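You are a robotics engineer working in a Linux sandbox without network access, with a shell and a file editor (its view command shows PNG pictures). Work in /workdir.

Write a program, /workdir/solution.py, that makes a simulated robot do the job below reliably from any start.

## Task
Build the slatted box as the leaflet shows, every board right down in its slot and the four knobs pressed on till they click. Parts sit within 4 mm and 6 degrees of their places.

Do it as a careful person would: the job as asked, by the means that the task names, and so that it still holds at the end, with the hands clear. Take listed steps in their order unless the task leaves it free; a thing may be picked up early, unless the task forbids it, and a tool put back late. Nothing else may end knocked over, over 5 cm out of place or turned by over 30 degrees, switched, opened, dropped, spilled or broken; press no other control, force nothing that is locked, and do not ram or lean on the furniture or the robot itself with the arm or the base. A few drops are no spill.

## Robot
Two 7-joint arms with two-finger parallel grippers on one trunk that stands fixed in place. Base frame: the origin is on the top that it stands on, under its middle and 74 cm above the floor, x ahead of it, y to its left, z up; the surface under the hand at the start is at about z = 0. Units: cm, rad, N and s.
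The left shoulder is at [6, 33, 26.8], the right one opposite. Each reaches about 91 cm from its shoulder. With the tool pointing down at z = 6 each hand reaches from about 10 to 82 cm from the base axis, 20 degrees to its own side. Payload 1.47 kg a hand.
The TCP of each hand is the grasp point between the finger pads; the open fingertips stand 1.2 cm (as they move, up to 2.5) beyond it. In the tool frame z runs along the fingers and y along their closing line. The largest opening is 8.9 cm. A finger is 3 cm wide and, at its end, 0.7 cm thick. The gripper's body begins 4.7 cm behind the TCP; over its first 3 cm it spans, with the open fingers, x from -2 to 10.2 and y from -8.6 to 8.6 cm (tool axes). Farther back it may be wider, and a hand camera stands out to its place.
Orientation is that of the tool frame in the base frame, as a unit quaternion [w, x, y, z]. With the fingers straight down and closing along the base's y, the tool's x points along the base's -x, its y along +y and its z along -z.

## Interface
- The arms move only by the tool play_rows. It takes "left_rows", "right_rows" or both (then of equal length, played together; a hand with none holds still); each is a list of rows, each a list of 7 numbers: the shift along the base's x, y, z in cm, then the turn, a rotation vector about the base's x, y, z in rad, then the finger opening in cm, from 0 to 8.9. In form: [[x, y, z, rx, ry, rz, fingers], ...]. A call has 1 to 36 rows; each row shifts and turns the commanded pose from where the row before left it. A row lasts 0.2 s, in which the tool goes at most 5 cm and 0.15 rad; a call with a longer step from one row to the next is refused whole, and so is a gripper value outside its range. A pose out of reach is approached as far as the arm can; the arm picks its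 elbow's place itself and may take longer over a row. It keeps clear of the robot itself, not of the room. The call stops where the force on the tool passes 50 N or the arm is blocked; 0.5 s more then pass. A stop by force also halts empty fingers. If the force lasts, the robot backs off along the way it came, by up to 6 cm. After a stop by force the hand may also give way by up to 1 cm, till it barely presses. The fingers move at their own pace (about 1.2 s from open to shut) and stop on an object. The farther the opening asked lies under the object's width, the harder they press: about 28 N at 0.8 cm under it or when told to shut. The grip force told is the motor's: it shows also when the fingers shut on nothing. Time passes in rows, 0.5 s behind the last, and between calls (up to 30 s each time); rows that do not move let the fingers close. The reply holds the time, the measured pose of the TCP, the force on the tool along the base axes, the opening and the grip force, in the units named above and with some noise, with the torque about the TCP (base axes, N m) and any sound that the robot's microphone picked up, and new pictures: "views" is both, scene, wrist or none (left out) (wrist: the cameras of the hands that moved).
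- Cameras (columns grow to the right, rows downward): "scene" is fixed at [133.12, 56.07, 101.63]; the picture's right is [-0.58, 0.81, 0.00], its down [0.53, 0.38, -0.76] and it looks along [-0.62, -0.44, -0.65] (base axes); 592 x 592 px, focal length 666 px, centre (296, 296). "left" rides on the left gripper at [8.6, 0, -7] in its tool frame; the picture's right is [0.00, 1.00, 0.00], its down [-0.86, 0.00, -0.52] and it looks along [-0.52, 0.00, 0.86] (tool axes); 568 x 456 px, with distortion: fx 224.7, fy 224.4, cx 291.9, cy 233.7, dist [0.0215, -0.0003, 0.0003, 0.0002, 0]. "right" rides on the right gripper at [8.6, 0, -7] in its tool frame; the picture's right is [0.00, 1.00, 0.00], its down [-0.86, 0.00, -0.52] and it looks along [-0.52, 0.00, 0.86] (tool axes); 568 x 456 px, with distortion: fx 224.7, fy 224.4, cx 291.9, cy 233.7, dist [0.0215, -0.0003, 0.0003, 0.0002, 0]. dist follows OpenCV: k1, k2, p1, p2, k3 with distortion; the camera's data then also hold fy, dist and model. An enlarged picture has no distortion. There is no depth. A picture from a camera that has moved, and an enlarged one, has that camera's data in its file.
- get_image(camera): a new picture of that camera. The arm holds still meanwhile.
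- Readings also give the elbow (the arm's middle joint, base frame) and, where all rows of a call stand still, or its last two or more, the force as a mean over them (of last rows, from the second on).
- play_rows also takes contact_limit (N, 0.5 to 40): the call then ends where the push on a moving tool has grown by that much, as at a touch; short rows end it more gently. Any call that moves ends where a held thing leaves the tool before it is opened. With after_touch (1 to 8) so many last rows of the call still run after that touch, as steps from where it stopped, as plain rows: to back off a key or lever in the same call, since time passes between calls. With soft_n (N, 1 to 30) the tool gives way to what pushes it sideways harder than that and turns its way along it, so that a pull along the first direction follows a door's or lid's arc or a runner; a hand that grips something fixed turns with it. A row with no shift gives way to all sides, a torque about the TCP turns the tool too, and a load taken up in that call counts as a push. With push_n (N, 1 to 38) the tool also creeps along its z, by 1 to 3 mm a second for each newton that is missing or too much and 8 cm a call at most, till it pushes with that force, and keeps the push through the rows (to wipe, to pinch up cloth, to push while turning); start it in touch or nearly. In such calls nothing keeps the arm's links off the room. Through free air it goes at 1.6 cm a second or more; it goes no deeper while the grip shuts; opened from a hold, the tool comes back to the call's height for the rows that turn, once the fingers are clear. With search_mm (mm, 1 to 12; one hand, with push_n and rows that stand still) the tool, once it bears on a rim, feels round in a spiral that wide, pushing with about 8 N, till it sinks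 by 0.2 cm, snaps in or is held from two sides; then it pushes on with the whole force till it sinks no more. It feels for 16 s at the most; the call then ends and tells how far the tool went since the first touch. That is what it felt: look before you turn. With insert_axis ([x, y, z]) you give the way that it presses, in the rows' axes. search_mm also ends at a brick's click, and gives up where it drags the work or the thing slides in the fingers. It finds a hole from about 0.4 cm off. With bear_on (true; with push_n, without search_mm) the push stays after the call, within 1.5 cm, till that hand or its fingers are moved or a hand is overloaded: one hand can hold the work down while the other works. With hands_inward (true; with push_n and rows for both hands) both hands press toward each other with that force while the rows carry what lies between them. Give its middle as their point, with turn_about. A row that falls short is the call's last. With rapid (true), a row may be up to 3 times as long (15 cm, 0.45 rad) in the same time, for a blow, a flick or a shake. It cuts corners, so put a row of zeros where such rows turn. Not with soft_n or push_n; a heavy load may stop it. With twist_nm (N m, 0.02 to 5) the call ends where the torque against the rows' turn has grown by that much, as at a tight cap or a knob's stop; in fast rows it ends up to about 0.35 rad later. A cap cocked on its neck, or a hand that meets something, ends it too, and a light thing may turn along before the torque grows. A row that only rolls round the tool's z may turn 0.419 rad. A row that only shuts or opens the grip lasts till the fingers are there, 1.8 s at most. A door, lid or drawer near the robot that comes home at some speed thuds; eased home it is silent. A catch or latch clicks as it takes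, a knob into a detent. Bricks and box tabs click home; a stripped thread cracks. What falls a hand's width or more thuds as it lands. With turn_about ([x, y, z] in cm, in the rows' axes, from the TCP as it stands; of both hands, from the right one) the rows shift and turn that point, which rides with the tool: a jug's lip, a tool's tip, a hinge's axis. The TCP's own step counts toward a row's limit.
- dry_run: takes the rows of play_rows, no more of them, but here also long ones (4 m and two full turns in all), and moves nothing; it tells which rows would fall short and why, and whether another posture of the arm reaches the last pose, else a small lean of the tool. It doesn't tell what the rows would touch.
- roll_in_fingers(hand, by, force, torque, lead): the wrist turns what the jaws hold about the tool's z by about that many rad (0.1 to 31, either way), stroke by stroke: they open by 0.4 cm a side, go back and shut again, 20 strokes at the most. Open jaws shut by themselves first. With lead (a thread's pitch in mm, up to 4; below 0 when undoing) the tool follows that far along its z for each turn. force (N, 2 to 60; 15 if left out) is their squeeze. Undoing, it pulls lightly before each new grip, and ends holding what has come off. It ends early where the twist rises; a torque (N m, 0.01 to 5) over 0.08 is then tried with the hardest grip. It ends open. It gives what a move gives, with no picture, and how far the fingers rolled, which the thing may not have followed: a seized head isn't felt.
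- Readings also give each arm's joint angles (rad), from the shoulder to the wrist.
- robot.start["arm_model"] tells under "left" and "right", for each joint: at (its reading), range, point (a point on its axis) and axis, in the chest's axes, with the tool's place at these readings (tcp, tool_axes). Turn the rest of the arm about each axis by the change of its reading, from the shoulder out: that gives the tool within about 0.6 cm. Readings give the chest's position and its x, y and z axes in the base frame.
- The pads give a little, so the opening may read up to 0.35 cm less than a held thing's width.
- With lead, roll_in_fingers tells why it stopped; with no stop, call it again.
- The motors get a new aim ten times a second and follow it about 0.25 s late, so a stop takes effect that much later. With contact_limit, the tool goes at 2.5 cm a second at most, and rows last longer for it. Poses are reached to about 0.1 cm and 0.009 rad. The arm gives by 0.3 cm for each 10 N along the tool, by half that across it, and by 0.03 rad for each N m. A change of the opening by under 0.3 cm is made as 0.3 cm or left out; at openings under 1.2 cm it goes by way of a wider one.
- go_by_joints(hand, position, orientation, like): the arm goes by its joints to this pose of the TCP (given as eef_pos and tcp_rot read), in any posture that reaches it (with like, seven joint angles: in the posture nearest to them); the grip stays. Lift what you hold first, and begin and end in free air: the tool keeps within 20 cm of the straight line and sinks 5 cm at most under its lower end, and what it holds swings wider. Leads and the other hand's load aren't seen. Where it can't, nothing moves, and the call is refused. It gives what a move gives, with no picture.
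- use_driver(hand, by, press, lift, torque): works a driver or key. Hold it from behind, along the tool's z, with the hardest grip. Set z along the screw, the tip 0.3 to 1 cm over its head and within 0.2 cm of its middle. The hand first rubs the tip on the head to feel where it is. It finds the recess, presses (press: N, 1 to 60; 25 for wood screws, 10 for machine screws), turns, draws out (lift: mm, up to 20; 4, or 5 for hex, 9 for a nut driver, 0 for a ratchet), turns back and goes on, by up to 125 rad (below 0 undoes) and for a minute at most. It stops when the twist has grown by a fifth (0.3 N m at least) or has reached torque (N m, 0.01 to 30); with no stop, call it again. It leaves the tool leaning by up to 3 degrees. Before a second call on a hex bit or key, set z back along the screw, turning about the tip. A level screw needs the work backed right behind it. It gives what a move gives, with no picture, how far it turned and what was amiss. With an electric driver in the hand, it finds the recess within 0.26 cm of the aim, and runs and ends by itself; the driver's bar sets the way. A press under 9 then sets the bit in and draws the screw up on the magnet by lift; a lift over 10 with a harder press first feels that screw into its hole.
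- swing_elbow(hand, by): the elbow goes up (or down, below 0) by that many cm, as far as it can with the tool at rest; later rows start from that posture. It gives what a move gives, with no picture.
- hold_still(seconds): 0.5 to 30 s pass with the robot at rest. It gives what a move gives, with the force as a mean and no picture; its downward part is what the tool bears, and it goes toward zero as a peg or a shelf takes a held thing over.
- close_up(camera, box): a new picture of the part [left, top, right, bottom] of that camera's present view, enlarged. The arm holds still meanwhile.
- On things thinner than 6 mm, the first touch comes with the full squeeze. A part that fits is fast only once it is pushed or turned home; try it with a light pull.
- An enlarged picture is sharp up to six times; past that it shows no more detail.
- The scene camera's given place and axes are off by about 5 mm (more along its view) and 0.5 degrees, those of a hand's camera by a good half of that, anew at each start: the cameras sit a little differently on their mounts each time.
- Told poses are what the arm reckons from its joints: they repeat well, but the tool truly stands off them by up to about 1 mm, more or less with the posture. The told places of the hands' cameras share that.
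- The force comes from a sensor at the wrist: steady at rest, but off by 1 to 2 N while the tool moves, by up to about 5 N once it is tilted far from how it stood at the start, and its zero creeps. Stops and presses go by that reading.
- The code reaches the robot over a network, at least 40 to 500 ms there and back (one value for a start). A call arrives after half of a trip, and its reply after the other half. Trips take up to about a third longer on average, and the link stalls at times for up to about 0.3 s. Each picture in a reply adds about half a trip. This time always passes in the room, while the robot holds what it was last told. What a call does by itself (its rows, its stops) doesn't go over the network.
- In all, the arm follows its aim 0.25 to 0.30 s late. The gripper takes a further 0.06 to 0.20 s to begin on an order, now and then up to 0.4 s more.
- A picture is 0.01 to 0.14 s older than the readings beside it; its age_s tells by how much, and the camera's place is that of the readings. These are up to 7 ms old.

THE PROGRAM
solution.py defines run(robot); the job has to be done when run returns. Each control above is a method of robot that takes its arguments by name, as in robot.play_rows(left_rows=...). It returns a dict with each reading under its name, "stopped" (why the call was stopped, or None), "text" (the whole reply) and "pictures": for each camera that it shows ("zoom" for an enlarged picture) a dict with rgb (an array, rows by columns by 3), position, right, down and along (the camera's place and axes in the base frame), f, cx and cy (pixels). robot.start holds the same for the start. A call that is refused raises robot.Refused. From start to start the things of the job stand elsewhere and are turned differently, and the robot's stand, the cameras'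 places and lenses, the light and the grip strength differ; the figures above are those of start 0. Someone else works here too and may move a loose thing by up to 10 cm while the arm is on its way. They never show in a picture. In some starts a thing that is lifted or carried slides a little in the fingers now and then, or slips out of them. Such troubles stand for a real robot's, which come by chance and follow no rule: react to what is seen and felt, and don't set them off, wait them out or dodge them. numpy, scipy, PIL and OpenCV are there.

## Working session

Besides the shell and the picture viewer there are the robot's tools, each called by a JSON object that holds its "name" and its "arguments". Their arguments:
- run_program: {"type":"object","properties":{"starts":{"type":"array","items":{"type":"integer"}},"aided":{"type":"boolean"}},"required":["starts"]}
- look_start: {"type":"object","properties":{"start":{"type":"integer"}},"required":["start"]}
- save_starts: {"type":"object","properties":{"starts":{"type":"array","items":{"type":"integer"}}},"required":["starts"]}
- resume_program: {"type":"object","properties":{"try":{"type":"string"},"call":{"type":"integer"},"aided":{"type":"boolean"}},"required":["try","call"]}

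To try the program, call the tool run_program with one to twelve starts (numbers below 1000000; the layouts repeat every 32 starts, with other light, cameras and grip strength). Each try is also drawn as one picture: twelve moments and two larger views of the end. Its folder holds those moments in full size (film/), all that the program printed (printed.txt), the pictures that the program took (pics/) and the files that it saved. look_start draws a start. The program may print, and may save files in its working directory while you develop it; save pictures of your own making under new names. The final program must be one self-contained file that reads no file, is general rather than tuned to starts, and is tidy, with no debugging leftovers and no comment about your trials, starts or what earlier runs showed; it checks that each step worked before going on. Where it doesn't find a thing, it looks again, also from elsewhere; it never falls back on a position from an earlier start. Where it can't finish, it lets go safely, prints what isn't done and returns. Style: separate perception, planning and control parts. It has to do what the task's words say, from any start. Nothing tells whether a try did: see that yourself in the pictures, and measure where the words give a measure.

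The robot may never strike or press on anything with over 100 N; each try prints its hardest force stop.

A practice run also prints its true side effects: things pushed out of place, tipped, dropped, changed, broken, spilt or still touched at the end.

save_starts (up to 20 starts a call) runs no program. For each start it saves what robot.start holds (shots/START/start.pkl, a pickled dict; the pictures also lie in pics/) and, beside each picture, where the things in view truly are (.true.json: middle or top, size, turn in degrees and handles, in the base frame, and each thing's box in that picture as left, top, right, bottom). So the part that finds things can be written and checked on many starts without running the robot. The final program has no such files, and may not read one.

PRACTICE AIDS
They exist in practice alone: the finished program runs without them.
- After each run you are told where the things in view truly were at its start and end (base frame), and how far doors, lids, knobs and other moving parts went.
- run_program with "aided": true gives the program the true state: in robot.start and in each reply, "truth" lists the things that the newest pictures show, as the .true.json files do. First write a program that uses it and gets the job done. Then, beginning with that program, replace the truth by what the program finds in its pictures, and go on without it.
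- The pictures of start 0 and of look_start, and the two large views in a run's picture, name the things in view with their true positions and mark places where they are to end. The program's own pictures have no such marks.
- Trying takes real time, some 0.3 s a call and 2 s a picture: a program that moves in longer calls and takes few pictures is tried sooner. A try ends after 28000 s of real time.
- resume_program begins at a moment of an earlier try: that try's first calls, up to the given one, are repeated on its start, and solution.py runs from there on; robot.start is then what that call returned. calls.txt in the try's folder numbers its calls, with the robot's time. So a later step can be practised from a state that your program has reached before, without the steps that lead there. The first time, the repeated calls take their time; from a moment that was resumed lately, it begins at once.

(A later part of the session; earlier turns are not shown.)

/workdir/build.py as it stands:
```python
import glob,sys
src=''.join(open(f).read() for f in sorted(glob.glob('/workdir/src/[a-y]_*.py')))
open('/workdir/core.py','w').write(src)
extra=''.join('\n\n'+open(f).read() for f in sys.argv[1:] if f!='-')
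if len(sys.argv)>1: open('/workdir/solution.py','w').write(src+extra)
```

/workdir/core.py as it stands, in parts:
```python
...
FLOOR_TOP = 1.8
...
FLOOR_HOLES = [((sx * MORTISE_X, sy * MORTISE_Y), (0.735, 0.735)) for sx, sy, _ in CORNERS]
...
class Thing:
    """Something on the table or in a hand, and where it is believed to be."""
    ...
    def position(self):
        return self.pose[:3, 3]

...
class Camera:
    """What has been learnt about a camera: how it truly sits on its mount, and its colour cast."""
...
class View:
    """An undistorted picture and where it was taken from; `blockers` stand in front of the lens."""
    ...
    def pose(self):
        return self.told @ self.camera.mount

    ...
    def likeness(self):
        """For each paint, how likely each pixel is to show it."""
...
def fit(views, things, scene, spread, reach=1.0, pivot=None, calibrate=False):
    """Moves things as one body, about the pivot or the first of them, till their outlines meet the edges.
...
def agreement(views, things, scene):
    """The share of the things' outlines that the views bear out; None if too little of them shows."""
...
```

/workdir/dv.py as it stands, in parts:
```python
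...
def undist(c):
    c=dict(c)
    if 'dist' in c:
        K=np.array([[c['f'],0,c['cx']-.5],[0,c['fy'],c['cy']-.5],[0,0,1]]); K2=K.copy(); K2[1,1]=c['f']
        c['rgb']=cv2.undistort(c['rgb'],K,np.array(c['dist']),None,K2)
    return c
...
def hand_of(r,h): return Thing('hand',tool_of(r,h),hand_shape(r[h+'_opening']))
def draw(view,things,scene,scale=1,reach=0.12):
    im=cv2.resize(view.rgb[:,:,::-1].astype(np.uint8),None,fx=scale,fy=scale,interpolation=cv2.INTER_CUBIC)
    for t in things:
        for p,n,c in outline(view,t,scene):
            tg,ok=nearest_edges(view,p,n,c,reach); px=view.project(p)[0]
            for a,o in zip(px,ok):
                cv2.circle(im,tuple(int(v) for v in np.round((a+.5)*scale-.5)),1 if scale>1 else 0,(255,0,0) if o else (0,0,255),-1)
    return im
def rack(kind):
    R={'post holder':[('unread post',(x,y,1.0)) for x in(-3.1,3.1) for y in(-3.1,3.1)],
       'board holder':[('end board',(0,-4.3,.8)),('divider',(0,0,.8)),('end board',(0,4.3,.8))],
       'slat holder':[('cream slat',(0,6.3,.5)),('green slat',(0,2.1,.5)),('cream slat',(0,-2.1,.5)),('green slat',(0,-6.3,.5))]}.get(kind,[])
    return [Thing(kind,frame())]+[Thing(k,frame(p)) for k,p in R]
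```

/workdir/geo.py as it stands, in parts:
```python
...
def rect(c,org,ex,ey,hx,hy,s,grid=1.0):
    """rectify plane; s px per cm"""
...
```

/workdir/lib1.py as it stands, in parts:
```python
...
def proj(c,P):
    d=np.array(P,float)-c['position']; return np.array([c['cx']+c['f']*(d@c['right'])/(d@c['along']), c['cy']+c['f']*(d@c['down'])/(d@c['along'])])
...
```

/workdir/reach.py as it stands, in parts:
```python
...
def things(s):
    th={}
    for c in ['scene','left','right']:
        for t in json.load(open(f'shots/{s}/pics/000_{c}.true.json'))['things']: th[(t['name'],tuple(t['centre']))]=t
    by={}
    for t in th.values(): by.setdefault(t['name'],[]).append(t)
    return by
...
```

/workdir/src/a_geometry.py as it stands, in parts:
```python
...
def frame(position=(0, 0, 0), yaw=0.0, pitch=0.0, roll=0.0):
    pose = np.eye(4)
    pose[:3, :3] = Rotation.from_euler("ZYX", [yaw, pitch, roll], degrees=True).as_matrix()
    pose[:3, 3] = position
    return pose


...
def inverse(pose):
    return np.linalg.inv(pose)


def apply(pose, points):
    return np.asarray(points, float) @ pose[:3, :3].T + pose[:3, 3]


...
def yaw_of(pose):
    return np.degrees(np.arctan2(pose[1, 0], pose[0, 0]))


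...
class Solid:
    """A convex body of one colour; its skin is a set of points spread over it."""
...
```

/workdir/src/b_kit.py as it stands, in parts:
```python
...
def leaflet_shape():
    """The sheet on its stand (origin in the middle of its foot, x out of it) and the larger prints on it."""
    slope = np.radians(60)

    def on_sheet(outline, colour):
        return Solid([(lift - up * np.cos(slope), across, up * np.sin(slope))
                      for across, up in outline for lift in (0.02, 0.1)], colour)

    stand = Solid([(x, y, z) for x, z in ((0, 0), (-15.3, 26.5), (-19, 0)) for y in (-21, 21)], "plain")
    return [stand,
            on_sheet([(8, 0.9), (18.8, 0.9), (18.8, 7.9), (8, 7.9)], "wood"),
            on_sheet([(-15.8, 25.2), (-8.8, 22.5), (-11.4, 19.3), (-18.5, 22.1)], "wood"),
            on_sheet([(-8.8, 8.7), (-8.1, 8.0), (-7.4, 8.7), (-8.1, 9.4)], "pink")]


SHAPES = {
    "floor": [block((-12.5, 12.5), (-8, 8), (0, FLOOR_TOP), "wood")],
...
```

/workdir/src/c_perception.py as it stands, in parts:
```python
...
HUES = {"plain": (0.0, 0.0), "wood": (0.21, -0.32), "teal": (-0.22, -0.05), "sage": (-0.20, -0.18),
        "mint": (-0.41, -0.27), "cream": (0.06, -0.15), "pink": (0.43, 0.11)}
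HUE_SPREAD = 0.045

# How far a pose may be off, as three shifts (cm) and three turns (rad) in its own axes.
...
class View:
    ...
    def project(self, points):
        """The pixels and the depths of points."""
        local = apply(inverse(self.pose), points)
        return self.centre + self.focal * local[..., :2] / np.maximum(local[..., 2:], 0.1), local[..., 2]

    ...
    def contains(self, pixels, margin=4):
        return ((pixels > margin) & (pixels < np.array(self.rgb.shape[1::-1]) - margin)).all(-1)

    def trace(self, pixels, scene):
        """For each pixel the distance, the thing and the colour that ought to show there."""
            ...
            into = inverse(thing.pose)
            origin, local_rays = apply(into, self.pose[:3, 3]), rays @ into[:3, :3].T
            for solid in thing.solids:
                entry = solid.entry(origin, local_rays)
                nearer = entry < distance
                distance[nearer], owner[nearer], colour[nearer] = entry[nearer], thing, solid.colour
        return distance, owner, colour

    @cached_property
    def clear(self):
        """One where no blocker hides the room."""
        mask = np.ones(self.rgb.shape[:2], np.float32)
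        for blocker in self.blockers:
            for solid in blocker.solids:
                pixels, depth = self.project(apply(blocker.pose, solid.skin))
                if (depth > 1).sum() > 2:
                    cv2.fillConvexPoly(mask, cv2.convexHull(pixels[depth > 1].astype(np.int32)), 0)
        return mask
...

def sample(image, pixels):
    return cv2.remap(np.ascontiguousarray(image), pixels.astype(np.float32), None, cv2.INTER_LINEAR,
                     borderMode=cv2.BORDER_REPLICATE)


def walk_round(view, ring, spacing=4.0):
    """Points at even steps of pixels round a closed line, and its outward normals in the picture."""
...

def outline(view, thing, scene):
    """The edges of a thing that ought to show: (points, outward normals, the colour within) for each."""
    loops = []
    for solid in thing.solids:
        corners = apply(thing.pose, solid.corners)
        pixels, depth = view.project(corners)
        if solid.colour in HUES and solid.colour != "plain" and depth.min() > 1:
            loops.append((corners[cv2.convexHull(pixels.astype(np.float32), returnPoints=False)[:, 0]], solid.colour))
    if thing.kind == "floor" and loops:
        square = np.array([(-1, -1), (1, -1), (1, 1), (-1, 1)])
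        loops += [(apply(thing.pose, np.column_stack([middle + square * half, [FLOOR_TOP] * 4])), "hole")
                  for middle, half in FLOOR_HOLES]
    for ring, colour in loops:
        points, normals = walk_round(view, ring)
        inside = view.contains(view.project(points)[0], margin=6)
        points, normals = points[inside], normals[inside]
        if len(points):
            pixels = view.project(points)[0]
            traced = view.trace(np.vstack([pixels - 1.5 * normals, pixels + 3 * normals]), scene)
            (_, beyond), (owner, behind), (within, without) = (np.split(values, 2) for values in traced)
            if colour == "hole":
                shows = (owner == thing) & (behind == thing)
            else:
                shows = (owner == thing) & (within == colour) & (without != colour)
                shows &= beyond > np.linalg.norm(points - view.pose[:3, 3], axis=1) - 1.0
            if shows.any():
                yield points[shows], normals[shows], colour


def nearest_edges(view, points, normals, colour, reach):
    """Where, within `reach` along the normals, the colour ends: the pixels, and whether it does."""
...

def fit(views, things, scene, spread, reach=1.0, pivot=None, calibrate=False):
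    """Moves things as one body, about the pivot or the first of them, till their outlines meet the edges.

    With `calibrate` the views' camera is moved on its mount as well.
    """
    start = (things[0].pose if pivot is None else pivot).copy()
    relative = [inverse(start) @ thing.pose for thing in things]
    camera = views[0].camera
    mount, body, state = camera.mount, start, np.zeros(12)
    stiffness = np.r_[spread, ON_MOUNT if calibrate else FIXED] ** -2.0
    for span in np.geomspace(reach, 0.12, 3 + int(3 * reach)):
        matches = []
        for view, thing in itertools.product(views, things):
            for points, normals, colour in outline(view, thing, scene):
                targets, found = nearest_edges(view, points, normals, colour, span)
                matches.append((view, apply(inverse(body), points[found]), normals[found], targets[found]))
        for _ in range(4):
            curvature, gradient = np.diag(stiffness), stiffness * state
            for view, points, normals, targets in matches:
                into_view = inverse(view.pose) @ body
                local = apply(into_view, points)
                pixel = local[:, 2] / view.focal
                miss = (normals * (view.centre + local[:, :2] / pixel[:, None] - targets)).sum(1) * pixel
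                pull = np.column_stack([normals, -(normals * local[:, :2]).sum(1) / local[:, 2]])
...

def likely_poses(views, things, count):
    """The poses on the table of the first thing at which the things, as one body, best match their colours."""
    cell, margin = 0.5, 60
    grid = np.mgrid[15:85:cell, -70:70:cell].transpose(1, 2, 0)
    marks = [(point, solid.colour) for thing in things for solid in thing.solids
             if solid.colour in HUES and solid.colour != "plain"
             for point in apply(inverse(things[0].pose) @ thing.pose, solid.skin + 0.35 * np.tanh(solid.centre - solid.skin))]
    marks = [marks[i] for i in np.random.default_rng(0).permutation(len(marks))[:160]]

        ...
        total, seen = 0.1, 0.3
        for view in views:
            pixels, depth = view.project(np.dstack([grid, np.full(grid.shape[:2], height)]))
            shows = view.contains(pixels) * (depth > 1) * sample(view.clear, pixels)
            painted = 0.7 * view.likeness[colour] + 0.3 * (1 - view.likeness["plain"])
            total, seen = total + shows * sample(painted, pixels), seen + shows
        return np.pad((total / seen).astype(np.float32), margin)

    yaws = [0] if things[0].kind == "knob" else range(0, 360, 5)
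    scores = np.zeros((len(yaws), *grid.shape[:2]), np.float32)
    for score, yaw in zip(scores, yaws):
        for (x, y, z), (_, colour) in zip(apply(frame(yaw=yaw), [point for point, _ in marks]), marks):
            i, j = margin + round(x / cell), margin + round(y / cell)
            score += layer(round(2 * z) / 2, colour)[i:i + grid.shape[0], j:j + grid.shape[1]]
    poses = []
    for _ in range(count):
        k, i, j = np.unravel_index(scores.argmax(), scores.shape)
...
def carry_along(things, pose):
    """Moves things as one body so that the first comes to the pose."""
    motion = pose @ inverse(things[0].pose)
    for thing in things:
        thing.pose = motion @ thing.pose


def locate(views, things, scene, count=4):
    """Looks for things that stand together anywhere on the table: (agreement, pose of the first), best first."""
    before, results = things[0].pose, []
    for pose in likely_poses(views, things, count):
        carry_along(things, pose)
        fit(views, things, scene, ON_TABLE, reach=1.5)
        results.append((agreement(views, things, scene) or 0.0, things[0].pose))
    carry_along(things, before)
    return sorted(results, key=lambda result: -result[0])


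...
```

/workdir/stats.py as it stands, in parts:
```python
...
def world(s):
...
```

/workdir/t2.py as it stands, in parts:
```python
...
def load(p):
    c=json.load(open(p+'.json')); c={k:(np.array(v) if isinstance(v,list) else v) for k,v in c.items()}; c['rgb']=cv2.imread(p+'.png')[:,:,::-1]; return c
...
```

View /workdir/runs/004_start5/pics/005_zoom.png

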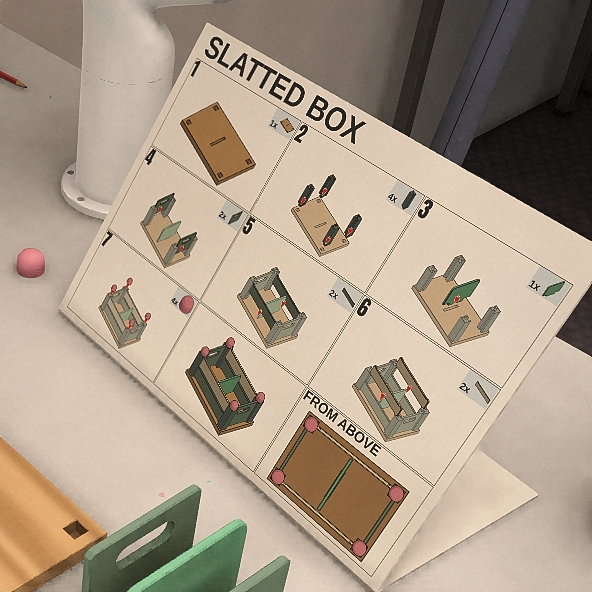

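```bash
cd /workdir; cat runs/004_start5/pics/005_zoom.json; cat runs/004_start5/calls.txt | head -12
```

```text
{"position": [90.98, 51.57, 76.17], "right": [-0.7895, 0.6138, 0.0], "down": [0.403, 0.5184, -0.7543], "along": [-0.463, -0.5955, -0.6566], "f": 1242.3, "cx": -12.2, "cy": 379.7, "age_s": 0.1}1 3.6 s play_rows
2 5.3 s play_rows
3 5.4 s get_image
4 5.6 s close_up
5 5.8 s close_up
6 6.1 s close_up
7 6.3 s close_up
8 6.5 s close_up
9 6.7 s close_up
10 12.1 s play_rows
11 12.2 s get_image
12 13.6 s play_rows
```

```bash
cd /workdir; cat > t6.py <<'EOF'
from dv import *
import json,geo
from scipy.optimize import least_squares
c=json.load(open('runs/004_start5/pics/005_zoom.json')); c={k:np.array(v) for k,v in c.items()}; c['rgb']=cv2.imread('runs/004_start5/pics/005_zoom.png')[:,:,::-1]
sl=np.radians(60)
def P(x,a,u): return apply(frame([x[0],x[1],0],x[2]),[-u*np.cos(sl),a,u*np.sin(sl)+0.15])
def res(x): return np.r_[geo.proj(c,P(x,-x[3],0))-(58.5,310),geo.proj(c,P(x,-x[3],x[4]))-(207.5,22.5),geo.proj(c,P(x,x[3],0))-(376,591)]
r=least_squares(res,[30,0,0,21,30]); print(r.x,r.fun)
x=r.x
o=P(x,0,15); im=geo.rect(c,o,P(x,1,15)-o,P(x,0,14)-o,22,16,24,2)
cv2.imwrite('/tmp/o.png',im)
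EOF
python t6.py
```

```text
[27.09971453 -0.18068284 -4.83127548 21.26867522 30.59797067] [ 0.31748907  0.05760615 -0.23019756 -0.11879098 -0.05055302  0.05705343]
```

View /tmp/o.png

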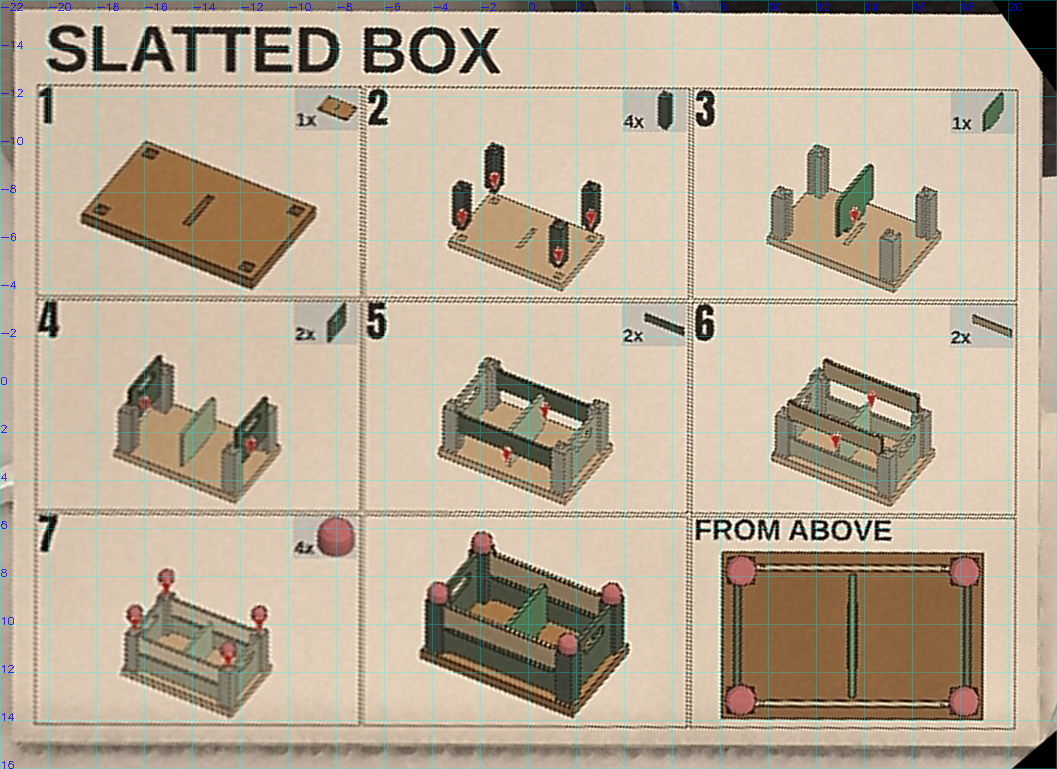

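```bash
cd /workdir; python - <<'EOF'
s=open('src/b_kit.py').read()
a=s.index('    stand = Solid(['); b=s.index('SHAPES = {')
s=s[:a]+'''    def dot(across, up, radius):
        angles = np.linspace(0, 2 * np.pi, 10, endpoint=False)
        return on_sheet(zip(across + radius * np.cos(angles), up + radius * np.sin(angles)), "pink", 0.1)

    stand = Solid([(x, y, z) for x, z in ((0, 0), (-15.3, 26.6), (-16.5, 26), (-19, 0)) for y in (-21.3, 21.3)], "plain")
    return [stand,
            on_sheet([(8.05, 1.0), (19.0, 1.0), (19.0, 8.05), (8.05, 8.05)], "wood"),
            on_sheet([(-15.9, 25.1), (-8.8, 22.3), (-11.5, 18.9), (-18.6, 22.0)], "wood"),
            dot(-8.0, 8.65, 0.8), dot(-1.9, 8.4, 0.45), dot(-3.75, 6.3, 0.45), dot(3.5, 6.3, 0.45),
            *(dot(across, up, 0.6) for across in (8.85, 18.15) for up in (1.85, 7.2))]


'''+s[b:]
s=s.replace('''    def on_sheet(outline, colour):
        return Solid([(lift - up * np.cos(slope), across, up * np.sin(slope))
                      for across, up in outline for lift in (0.02, 0.1)], colour)''','''    def on_sheet(outline, colour, layer=0.0):
        return Solid([(layer + lift - up * np.cos(slope), across, up * np.sin(slope))
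                      for across, up in outline for lift in (0.05, 0.1)], colour)''')
open('src/b_kit.py','w').write(s)
EOF
python build.py; cat > t7.py <<'EOF'
from dv import *
import geo
S=pickle.load(open('runs/005_start5/S.pkl','rb'))
W=stats.world(5)
for t in W:
    if t.kind=='post': t.kind='post'
ims=[]
for idx,kind,parts,z in ((10,'post holder',['post'],2.2),(16,'post holder',['post'],2.2),(18,'board holder',['divider','end board'],2.4),(20,'board holder',['divider','end board'],2.4),(26,'slat holder',['green slat','cream slat'],2.4),(28,'slat holder',['green slat','cream slat'],2.4)):
    n,c,r=S[idx]; h='right' if kind=='slat holder' else 'left'
    cam=Camera(h); View(cam,undist(S[21 if h=='right' else 17][1])).likeness
    v=View(cam,c,[hand_of(r,h)])
    H=[t for t in W if t.kind==kind][0]; g=[t for t in W if t.kind in parts]
    p0=g[0].pose.copy()
    fit([v],g,W,(1,1,.3,.003,.003,.05),pivot=H.pose)
    H.pose=g[0].pose@inverse(p0)@H.pose
    print(kind,agreement([v],g,W),np.round(g[0].position-p0[:3,3],2),[np.round(apply(inverse(H.pose),t.position),2) for t in g])
    im=draw(v,g+[H],W,1,0.12); ims.append(cv2.resize(im,None,fx=1.2,fy=1.2))
cv2.imwrite('/tmp/o.png',np.vstack([np.hstack(ims[k:k+2]) for k in (0,2,4)]))
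EOF
python t7.py
```

```text
post holder 0.8808025706818247 [-0.58  0.01 -0.03] [array([-3.15,  3.05,  1.  ]), array([-3.08, -3.13,  1.  ]), array([ 3.1 , -3.06,  1.  ]), array([3.13, 3.14, 1.  ])]
post holder 0.8619301310556965 [ 0.1   0.04 -0.28] [array([-3.15,  3.05,  1.  ]), array([-3.08, -3.13,  1.  ]), array([ 3.1 , -3.06,  1.  ]), array([3.13, 3.14, 1.  ])]
board holder 0.9938096092951573 [-0.55  0.03 -0.01] [array([0.1, 4.3, 0.8]), array([ 0. , -4.3,  0.8]), array([-0. ,  0. ,  0.8])]
board holder 0.9456370137775841 [ 0.36  0.38 -0.25] [array([0.1, 4.3, 0.8]), array([-0. , -4.3,  0.8]), array([-0. , -0. ,  0.8])]
slat holder 0.5775919827145354 [ 0.1  -0.21 -0.05] [array([0.03, 6.31, 0.5 ]), array([0.01, 2.1 , 0.5 ]), array([-0.01, -2.1 ,  0.5 ]), array([-0.03, -6.31,  0.5 ])]
slat holder 0.859622433541029 [-0.45  0.16 -0.14] [array([0.03, 6.31, 0.5 ]), array([0.01, 2.1 , 0.5 ]), array([-0.01, -2.1 ,  0.5 ]), array([-0.03, -6.31,  0.5 ])]
```

View /tmp/o.png

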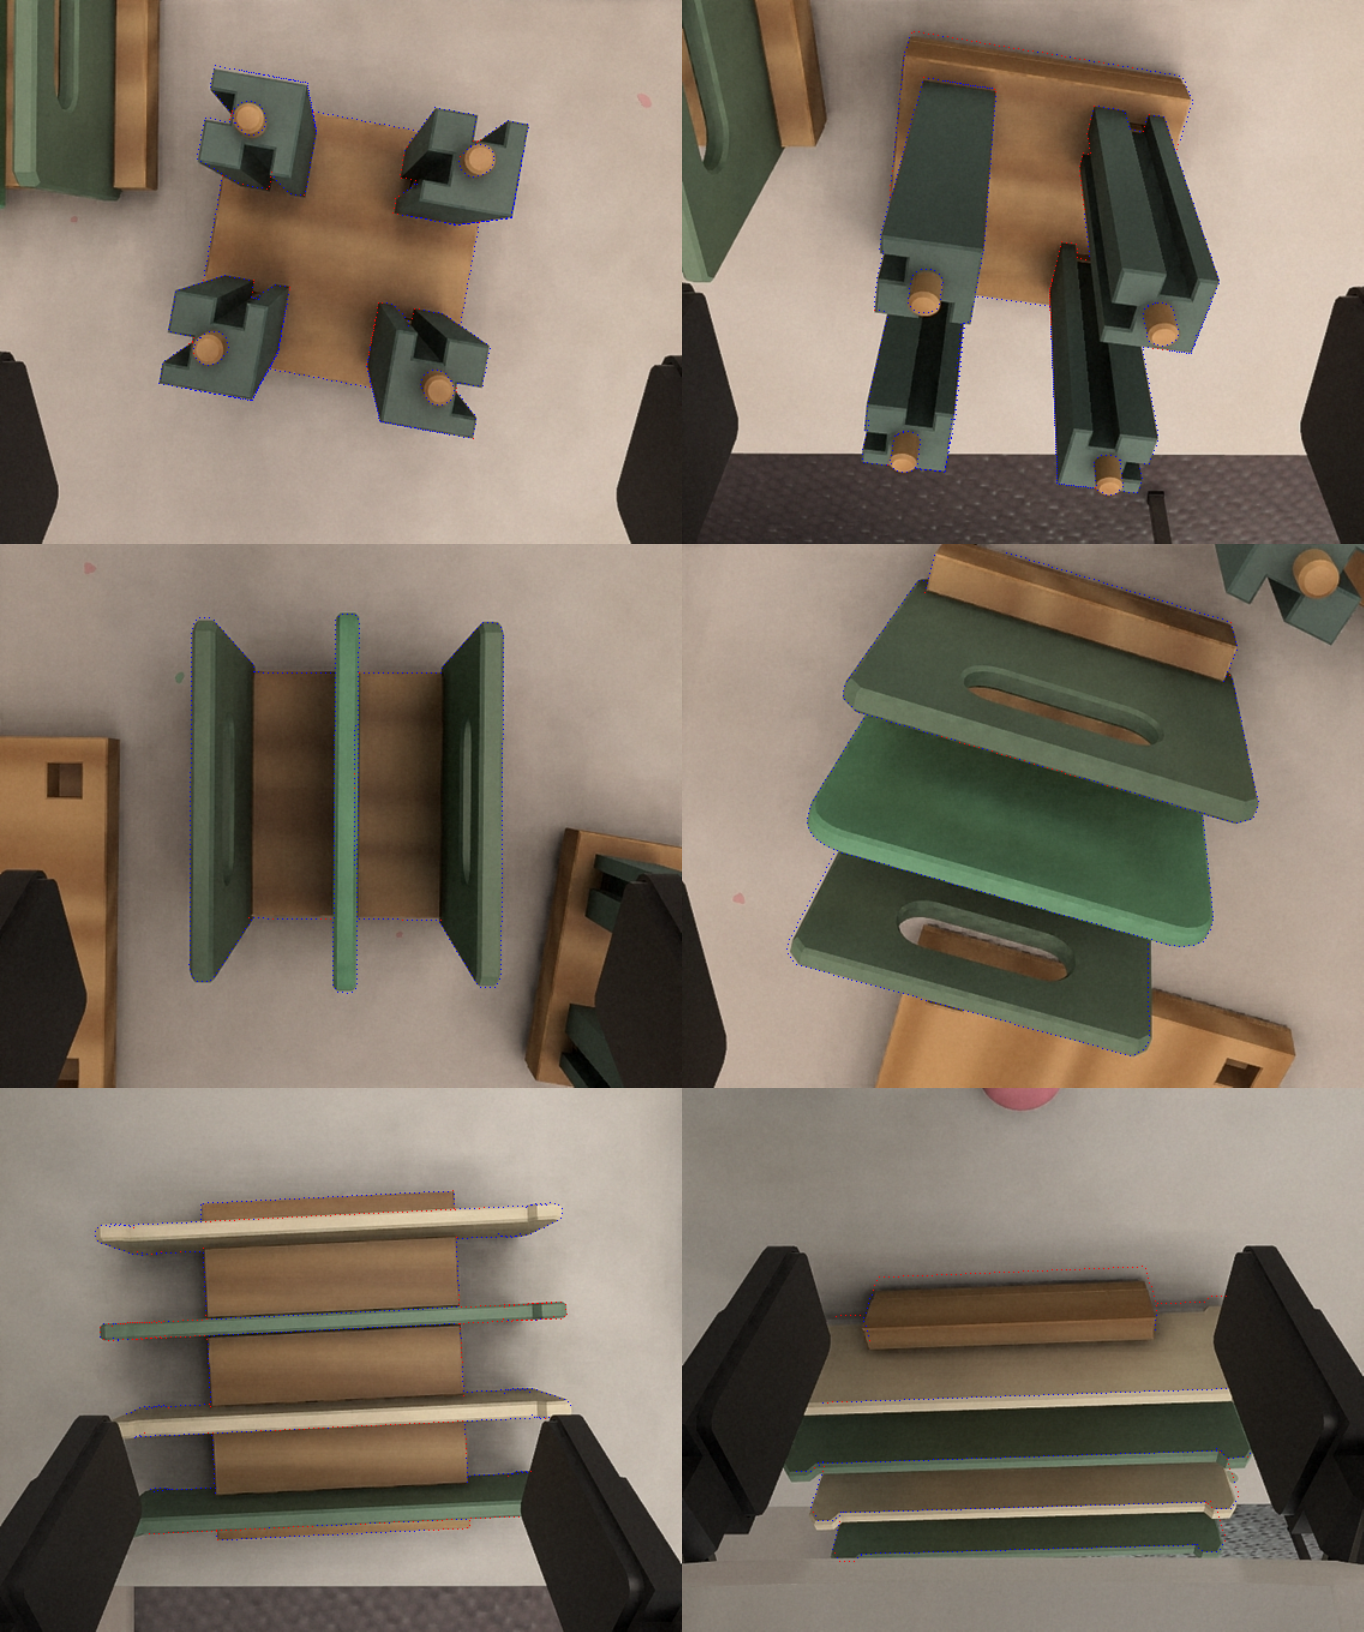

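```bash
cd /workdir; cat > t8.py <<'EOF'
from dv import *
S=pickle.load(open('runs/005_start5/S.pkl','rb'))
for i in (17,21,25,26,27,28):
    cam=Camera('x'); v=View(cam,undist(S[i][1])); L=v.likeness; print(i,S[i][0],cam.cast,S[i][2]['left_eef_pos'],S[i][2]['right_eef_pos'])
v=View(Camera('x'),S[26][1]); v.likeness
lv=np.log(cv2.GaussianBlur(v.rgb,(0,0),.9)+4); hue=lv[...,[0,2]]-lv[...,[1]]-v.camera.cast
for y in range(190,208): print(y,v.rgb[y,130],np.round(hue[y,130],2),{k:round(float(m[y,130]),2) for k,m in v.likeness.items() if m[y,130]>.05})
EOF
python t8.py
```

```text
17 boards [ 0.10235274 -0.09475161] [46.96, 15.0, 20.03] [39.92, -44.97, 32.07]
21 floor [ 0.10635647 -0.09809975] [51.41, -5.55, 19.46] [39.92, -44.98, 32.06]
25 slats [ 0.05497902 -0.06778158] [49.99, 20.0, 30.02] [60.03, -39.55, 16.14]
26 slats [ 0.05518426 -0.06945323] [49.99, 20.0, 30.02] [60.03, -39.55, 16.14]
27 slats [ 0.05945696 -0.08001357] [50.0, 20.01, 30.03] [42.06, -39.2, 9.87]
28 slats [ 0.06223738 -0.19751337] [50.0, 20.01, 30.03] [42.06, -39.2, 9.87]
190 [99. 93. 85.] [ 0.01 -0.01] {'plain': 0.96}
191 [97. 91. 84.] [-0.   -0.01] {'plain': 0.96}
192 [94. 89. 82.] [-0.01 -0.01] {'plain': 0.96}
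193 [91. 89. 82.] [-0.05 -0.03] {'plain': 0.88, 'teal': 0.05}
194 [85. 89. 79.] [-0.11 -0.07] {'plain': 0.11, 'teal': 0.62, 'sage': 0.25}
195 [83. 96. 80.] [-0.18 -0.11] {'teal': 0.34, 'sage': 0.65}
196 [82. 99. 79.] [-0.21 -0.13] {'teal': 0.22, 'sage': 0.77}
197 [ 91. 107.  86.] [-0.21 -0.14] {'teal': 0.21, 'sage': 0.78}
198 [ 91. 107.  86.] [-0.21 -0.13] {'teal': 0.24, 'sage': 0.75}
199 [ 95. 110.  91.] [-0.2  -0.12] {'teal': 0.28, 'sage': 0.71}
200 [ 94. 111.  90.] [-0.21 -0.13] {'teal': 0.27, 'sage': 0.72}
201 [ 94. 109.  88.] [-0.21 -0.13] {'teal': 0.22, 'sage': 0.77}
202 [ 93. 109.  89.] [-0.21 -0.13] {'teal': 0.21, 'sage': 0.78}
203 [ 94. 109.  89.] [-0.2  -0.13] {'teal': 0.24, 'sage': 0.75}
204 [ 98. 114.  94.] [-0.2  -0.12] {'teal': 0.29, 'sage': 0.7}
205 [ 96. 112.  92.] [-0.2  -0.12] {'teal': 0.31, 'sage': 0.68}
206 [78. 93. 76.] [-0.2  -0.12] {'teal': 0.33, 'sage': 0.67}
207 [87. 98. 83.] [-0.17 -0.1 ] {'teal': 0.41, 'sage': 0.58}
```

```bash
cd /workdir; python - <<'EOF'
s=open('src/c_perception.py').read()
a=s.index('    @cached_property\n    def clear'); b=s.index('def sample(')
s=s[:a]+'''    def mask_without(self, things):
        """Zero where these things show, one elsewhere."""
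        mask = np.ones(self.rgb.shape[:2], np.float32)
        for thing in things:
            for solid in thing.solids:
                pixels, depth = self.project(apply(thing.pose, solid.skin))
                if (depth > 1).sum() > 2:
                    cv2.fillConvexPoly(mask, cv2.convexHull(pixels[depth > 1].astype(np.int32)), 0)
        return cv2.erode(mask, np.ones((5, 5)))

    @cached_property
    def hue(self):
        level = np.log(cv2.GaussianBlur(self.rgb, (0, 0), 0.9) + 4)
        hue = level[..., [0, 2]] - level[..., [1]]
        if self.camera.cast is None:
            table = self.project(np.mgrid[40:70, -45:45, 0:1].reshape(3, -1).T)[0]
            table = table[self.contains(table)][None]
            brightness = sample(level[..., 1], table)[0]
            self.camera.cast = np.median(sample(hue, table)[0][brightness > np.percentile(brightness, 30)], axis=0)
        return hue - self.camera.cast

    @cached_property
    def likeness(self):
        """For each paint, how likely each pixel is to show it."""
        odds = {paint: (1 + (hue_gap(self.hue, paint) / 0.11) ** 2) ** -4 for paint in HUES}
        total = sum(odds.values()) + 1e-4
        return {paint: (value / total).astype(np.float32) for paint, value in odds.items()}


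def hue_gap(hues, paint):
    """How far hues lie from a paint's, which deepens in the shade."""
    pure = np.array(HUES[paint], np.float32)
    shade = np.clip(hues @ pure / (pure @ pure + 1e-9), 0.85, 1.5)
    return np.linalg.norm(hues - shade[..., None] * pure, axis=-1)


'''+s[b:]
s=s.replace("HUE_SPREAD = 0.045\n","")
a=s.index('def outline('); b=s.index('def fit(')
s=s[:a]+'''@dataclass
class Edge:
    """A stretch of a thing's outline in a view."""
    points: np.ndarray
    normals: np.ndarray       # outward, in the picture
    paint: str                # within it, or "hole"
    backdrop: np.ndarray      # the hues beyond it


def outline(view, thing, scene):
    """The edges of a thing that ought to show in a view."""
    loops = []
    for solid in thing.solids:
        corners = apply(thing.pose, solid.corners)
        pixels, depth = view.project(corners)
        if solid.colour in PAINTS and depth.min() > 1:
            loops.append((corners[cv2.convexHull(pixels.astype(np.float32), returnPoints=False)[:, 0]], solid.colour))
    if thing.kind == "floor" and loops:
        square = np.array([(-1, -1), (1, -1), (1, 1), (-1, 1)])
        loops += [(apply(thing.pose, np.column_stack([middle + square * half, [FLOOR_TOP] * 4])), "hole")
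                  for middle, half in FLOOR_HOLES]
    for ring, paint in loops:
        points, normals = walk_round(view, ring)
        inside = view.contains(view.project(points)[0], margin=6)
        points, normals = points[inside], normals[inside]
        if len(points):
            pixels = view.project(points)[0]
            traced = view.trace(np.vstack([pixels - 1.5 * normals, pixels + 3 * normals]), scene)
            (_, beyond), (owner, neighbour), (within, without) = (np.split(values, 2) for values in traced)
            if paint == "hole":
                shows = (owner == thing) & (neighbour == thing)
            else:
                shows = (owner == thing) & (within == paint) & (without != paint)
                shows &= beyond > np.linalg.norm(points - view.pose[:3, 3], axis=1) - 1.0
            if shows.any():
                backdrop = np.array([HUES.get(colour, HUES["plain"]) for colour in without[shows]])
                yield Edge(points[shows], normals[shows], paint, backdrop)


def find_edge(view, edge, reach):
    """Where, within `reach` along the normals, the paint really ends: the pixels, and whether it does."""
    pixels, depth = view.project(edge.points)
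    span = np.clip(reach * view.focal / depth, 2.5, 60)[:, None]
    steps = np.arange(-int(span.max()) - 6, int(span.max()) + 7)
    lines = pixels[:, None] + steps[None, :, None] * edge.normals[:, None]
    profile = sample(view.rgb, lines)
    slope = gaussian_filter1d(profile, 0.9, axis=1, order=1)
    contrast = np.linalg.norm(slope, axis=2) / (gaussian_filter1d(profile.mean(2), 2.0, axis=1) + 40)
    if edge.paint == "hole":
        wooden = 1 - hue_gap(sample(view.hue, lines), "wood") / 0.3
        ending = np.roll(wooden, -3, axis=1) * (slope.sum(2) > 0)
    else:
        gap = hue_gap(sample(view.hue, lines), edge.paint) / (hue_gap(edge.backdrop, edge.paint)[:, None] + 0.02)
        match = gaussian_filter1d(np.maximum(1 - gap, 0), 0.8, axis=1)
        ending = np.roll(match, 3, axis=1) - np.roll(match, -3, axis=1)
    peaks = (contrast >= np.roll(contrast, 1, axis=1)) & (contrast >= np.roll(contrast, -1, axis=1))
    usable = peaks & (np.abs(steps) <= span) & (ending > 0.25) & (contrast > 0.025) & view.contains(lines)
    merit = np.where(usable, ending * np.sqrt(contrast) / (1 + (steps / span) ** 2), 0)
    rows, best = np.arange(len(pixels)), np.clip(merit.argmax(1), 1, len(steps) - 2)
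    before, at, after = (contrast[rows, best + k] for k in (-1, 0, 1))
    exact = steps[best] + np.clip(0.5 * (before - after) / np.minimum(before - 2 * at + after, -1e-9), -0.5, 0.5)
    return pixels + exact[:, None] * edge.normals, merit.max(1) > 0


'''+s[b:]
s=s.replace('''            for points, normals, colour in outline(view, thing, scene):
                targets, found = nearest_edges(view, points, normals, colour, span)
                matches.append((view, apply(inverse(body), points[found]), normals[found], targets[found]))''','''            for edge in outline(view, thing, scene):
                targets, found = find_edge(view, edge, span)
                matches.append((view, apply(inverse(body), edge.points[found]), edge.normals[found], targets[found]))''')
s=s.replace('''        for points, normals, colour in outline(view, thing, scene):
            weight = 4 * view.project(points)[1] / view.focal
            met += weight[nearest_edges(view, points, normals, colour, 0.12)[1]].sum()''','''        for edge in outline(view, thing, scene):
            weight = 4 * view.project(edge.points)[1] / view.focal
            met += weight[find_edge(view, edge, 0.12)[1]].sum()''')
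s=s.replace('''"pink": (0.43, 0.11)}
''','''"pink": (0.43, 0.11)}
PAINTS = set(HUES) - {"plain"}
''')
a=s.index('def likely_poses('); b=s.index('    yaws = [0]')
s=s[:a]+'''def likely_poses(views, things, others, count):
    """The poses on the table of the first thing at which the things, as one body, best match their colours.

    Colours that the others account for are left out.
    """
    cell, margin = 0.5, 60
    grid = np.mgrid[15:85:cell, -70:70:cell].transpose(1, 2, 0)
    marks = [(point, solid.colour) for thing in things for solid in thing.solids if solid.colour in PAINTS
             for point in apply(inverse(things[0].pose) @ thing.pose,
                                solid.skin + 0.35 * np.tanh(solid.centre - solid.skin))]
    marks = [marks[i] for i in np.random.default_rng(0).permutation(len(marks))[:200]]
    masks = [view.mask_without([*others, *view.blockers]) for view in views]

    @lru_cache(None)
    def layer(height, paint):
        total, seen = 0.06, 0.3
        for view, mask in zip(views, masks):
            pixels, depth = view.project(np.dstack([grid, np.full(grid.shape[:2], height)]))
            shows = view.contains(pixels) * (depth > 1) * sample(mask, pixels)
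            painted = 0.7 * view.likeness[paint] + 0.3 * (1 - view.likeness["plain"])
            total, seen = total + shows * sample(painted, pixels), seen + shows
        return np.pad((total / seen).astype(np.float32), margin)

'''+s[b:]
s=s.replace('''def locate(views, things, scene, count=4):''','''def locate(views, things, others, count=4):''')
s=s.replace('''    before, results = things[0].pose, []
    for pose in likely_poses(views, things, count):''','''    before, scene, results = things[0].pose, [*things, *others], []
    for pose in likely_poses(views, things, others, count):''')
open('src/c_perception.py','w').write(s)
s=open('dv.py').read()
s=s.replace('''        for p,n,c in outline(view,t,scene):
            tg,ok=nearest_edges(view,p,n,c,reach); px=view.project(p)[0]''','''        for e in outline(view,t,scene):
            tg,ok=find_edge(view,e,reach); px=view.project(e.points)[0]''')
open('dv.py','w').write(s)
EOF
python build.py; cat > t9.py <<'EOF'
from dv import *
import sys
out={}
for s in range(int(sys.argv[1]),32,2):
    W=stats.world(s); d=pickle.load(open(f'shots/{s}/start.pkl','rb'))
    views=[View(Camera(h),undist(d['pictures'][h]),[hand_of(d,h)]) for h in('left','right')]+[View(Camera('scene'),d['pictures']['scene'])]
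    scene=[]; o='%2d'%s
    for kind in ('floor','post holder','board holder','slat holder','leaflet','knob'):
        g=rack(kind); V=views[2:]
        res=locate(V,g,scene,count=8 if kind=='knob' else 4)
        tr=[t for t in W if t.kind==kind]
        def err(p): return min(np.linalg.norm((p[:3,3]-t.position)[:2]) for t in tr) if tr else 0
        if kind=='knob': scene+=[Thing('knob',p) for a,p in res[:4]]; o+=' knob '+' '.join('%.2f/%.1f'%(a,err(p)) for a,p in res[:5])
        else:
            carry_along(g,res[0][1]); scene+=g; o+=' %s %.2f/%.1f'%(kind[:4],res[0][0],err(res[0][1]))
            if kind=='leaflet': o+=' %s %.0f'%(np.round(g[0].position[:2]),yaw_of(g[0].pose)); out[s]=g[0].pose
    print(o,flush=True)
    cv2.imwrite(f'/tmp/s{s}.png',draw(views[2],scene,scene,1))
pickle.dump(out,open(f'/tmp/leaf{sys.argv[1]}.pkl','wb'))
EOF
export OMP_NUM_THREADS=1; python t9.py 0 > /tmp/a0 & python t9.py 1 >/tmp/a1; wait; sort -n /tmp/a0 /tmp/a1
```

```text
 0 floo 0.86/1.6 post 0.98/1.0 boar 0.93/1.1 slat 0.95/2.4 leaf 0.73/0.0 [32.  2.] -5 knob 1.00/2.5 1.00/2.2 1.00/2.7 1.00/1.8 0.00/5.4
 1 floo 0.90/1.1 post 0.97/0.7 boar 0.93/0.9 slat 0.95/1.1 leaf 0.62/0.0 [29.  2.] 16 knob 1.00/1.8 1.00/1.3 1.00/1.5 1.00/1.5 1.00/1.4
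 2 floo 0.99/1.4 post 0.97/1.2 boar 0.99/1.3 slat 0.93/1.9 leaf 0.91/0.0 [27. -5.] -4 knob 1.00/1.9 1.00/1.7 1.00/1.9 1.00/1.6 0.00/12.4
 3 floo 1.00/1.1 post 0.93/0.5 boar 0.96/0.8 slat 0.95/1.7 leaf 0.73/0.0 [31. -3.] 6 knob 1.00/1.7 1.00/1.4 1.00/1.5 1.00/1.7 0.00/77.1
 4 floo 0.98/0.2 post 0.97/0.2 boar 0.94/0.3 slat 0.93/0.2 leaf 0.89/0.0 [31.  1.] 3 knob 1.00/0.4 1.00/0.2 1.00/0.3 1.00/0.3 1.00/0.2
 5 floo 0.99/0.6 post 0.93/0.2 boar 0.91/0.3 slat 0.94/1.1 leaf 0.90/0.0 [27. -0.] -5 knob 1.00/1.1 1.00/1.6 1.00/1.1 1.00/0.9 1.00/1.6
 6 floo 1.00/0.8 post 0.93/0.2 boar 0.97/0.4 slat 0.94/1.5 leaf 0.63/0.0 [33.  3.] 4 knob 1.00/1.4 1.00/1.0 1.00/1.3 1.00/1.3 1.00/1.4
 7 floo 0.91/1.4 post 0.97/0.8 boar 0.93/1.0 slat 0.94/2.0 leaf 0.63/0.0 [30. -1.] 6 knob 1.00/1.9 1.00/1.6 1.00/1.7 1.00/1.3 1.00/1.6
 8 floo 0.99/0.6 post 0.95/1.1 boar 0.98/0.9 slat 0.89/0.5 leaf 0.81/0.0 [30. -6.] -5 knob 1.00/0.9 1.00/1.0 1.00/0.6 1.00/0.7 1.00/0.7
 9 floo 0.99/0.9 post 0.92/0.7 boar 0.97/0.8 slat 0.97/1.1 leaf 0.74/0.0 [33. -1.] -6 knob 1.00/1.1 1.00/1.2 1.00/1.2 1.00/1.2 1.00/1.2
10 floo 1.00/2.5 post 0.97/2.0 boar 0.97/2.0 slat 0.98/3.3 leaf 0.87/0.0 [27. -7.] -2 knob 1.00/3.4 1.00/3.6 1.00/3.9 1.00/3.3 1.00/3.6
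11 floo 1.00/0.4 post 0.92/0.8 boar 0.97/0.6 slat 0.97/0.2 leaf 0.88/0.0 [31. -4.] -16 knob 1.00/0.2 1.00/0.3 1.00/0.1 1.00/0.2 1.00/0.2
12 floo 1.00/0.5 post 0.98/0.6 boar 0.91/0.5 slat 0.97/0.6 leaf 0.62/0.0 [30. -2.] 2 knob 1.00/0.4 1.00/0.4 0.91/0.4 0.91/0.4 0.91/0.4
13 floo 0.99/0.4 post 0.96/0.2 boar 0.92/0.4 slat 0.96/1.0 leaf 0.56/0.0 [28. -3.] -2 knob 1.00/0.9 1.00/0.9 1.00/1.1 1.00/0.8 1.00/1.1
14 floo 1.00/1.1 post 0.91/0.9 boar 0.89/1.0 slat 0.95/1.2 leaf 0.91/0.0 [26. -3.] -2 knob 1.00/1.4 1.00/1.3 1.00/1.5 1.00/1.2 1.00/1.5
15 floo 0.98/0.3 post 0.90/0.4 boar 0.82/0.2 slat 0.90/0.6 leaf 0.78/0.0 [28.  5.] -3 knob 1.00/1.0 1.00/0.7 1.00/0.6 1.00/0.7 1.00/0.9
16 floo 0.99/0.5 post 0.90/0.7 boar 0.71/0.6 slat 0.93/0.4 leaf 0.81/0.0 [32.  1.] 2 knob 1.00/0.6 1.00/0.6 1.00/0.6 1.00/0.6 1.00/0.6
17 floo 1.00/1.2 post 0.97/1.0 boar 0.86/0.9 slat 0.93/1.8 leaf 0.79/0.0 [30.  5.] 7 knob 1.00/1.6 1.00/1.3 1.00/1.3 1.00/1.0 1.00/1.2
18 floo 0.99/0.4 post 0.95/0.5 boar 0.96/0.4 slat 0.93/0.3 leaf 0.65/0.0 [34. -0.] -7 knob 1.00/0.3 1.00/0.4 1.00/0.5 1.00/0.5 1.00/0.5
19 floo 1.00/0.2 post 0.83/0.6 boar 0.91/0.5 slat 0.92/0.2 leaf 0.63/0.0 [ 32. -11.] 2 knob 1.00/0.2 1.00/0.2 1.00/0.2 1.00/0.1 0.00/72.1
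20 floo 0.98/1.1 post 0.97/0.7 boar 0.92/0.9 slat 0.96/1.4 leaf 0.90/0.0 [35.  2.] -9 knob 1.00/1.3 1.00/1.0 1.00/1.0 1.00/0.9 1.00/0.9
21 floo 0.98/0.5 post 0.93/0.3 boar 0.88/0.4 slat 0.95/0.7 leaf 0.64/0.0 [33.  6.] 5 knob 1.00/0.9 1.00/0.8 1.00/0.9 1.00/1.1 1.00/1.0
22 floo 0.99/1.2 post 0.86/1.3 boar 0.87/1.3 slat 0.95/1.1 leaf 0.80/0.0 [18. 26.] -156 knob 1.00/1.2 1.00/1.3 1.00/1.2 1.00/1.3 0.22/41.4
23 floo 0.99/1.2 post 0.95/1.0 boar 0.98/1.0 slat 0.93/1.2 leaf 0.53/0.0 [29.  3.] -3 knob 1.00/1.2 1.00/1.2 1.00/1.2 1.00/1.2 1.00/1.2
24 floo 0.99/0.5 post 0.96/0.5 boar 0.91/0.5 slat 0.97/0.8 leaf 0.90/0.0 [32. -2.] 15 knob 1.00/0.8 1.00/0.9 1.00/1.1 1.00/1.1 1.00/0.9
25 floo 0.99/1.9 post 0.97/2.0 boar 0.93/2.0 slat 0.98/2.0 leaf 0.61/0.0 [32.  6.] 6 knob 1.00/2.1 1.00/2.0 1.00/2.0 1.00/2.1 0.91/2.0
26 floo 0.96/0.8 post 0.93/0.7 boar 0.90/0.7 slat 0.94/0.9 leaf 0.74/0.0 [31. -1.] 14 knob 1.00/0.9 1.00/1.0 1.00/1.0 1.00/1.0 1.00/1.0
27 floo 1.00/0.9 post 0.98/0.4 boar 0.89/0.5 slat 0.94/1.1 leaf 0.59/0.0 [29.  4.] 4 knob 1.00/1.7 1.00/1.1 1.00/1.3 1.00/1.2 1.00/1.7
28 floo 0.84/2.8 post 0.96/1.7 boar 0.91/2.3 slat 0.95/3.4 leaf 0.77/0.0 [30.  0.] 5 knob 1.00/3.6 1.00/3.4 1.00/4.0 1.00/3.6 1.00/4.0
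29 floo 0.99/1.5 post 0.92/1.5 boar 0.93/1.4 slat 0.97/1.3 leaf 0.73/0.0 [31. 11.] -0 knob 1.00/1.3 1.00/1.3 1.00/1.3 1.00/1.4 1.00/1.6
30 floo 0.96/1.1 post 0.90/0.7 boar 0.87/0.9 slat 0.94/1.4 leaf 0.86/0.0 [38. -0.] -0 knob 1.00/1.8 1.00/1.9 1.00/1.7 1.00/1.9 0.12/4.0
31 floo 0.98/1.4 post 0.91/1.9 boar 0.83/1.5 slat 0.96/1.5 leaf 0.89/0.0 [30.  5.] 11 knob 1.00/1.9 0.92/2.0 0.00/26.4 0.00/23.6 0.00/20.9
```

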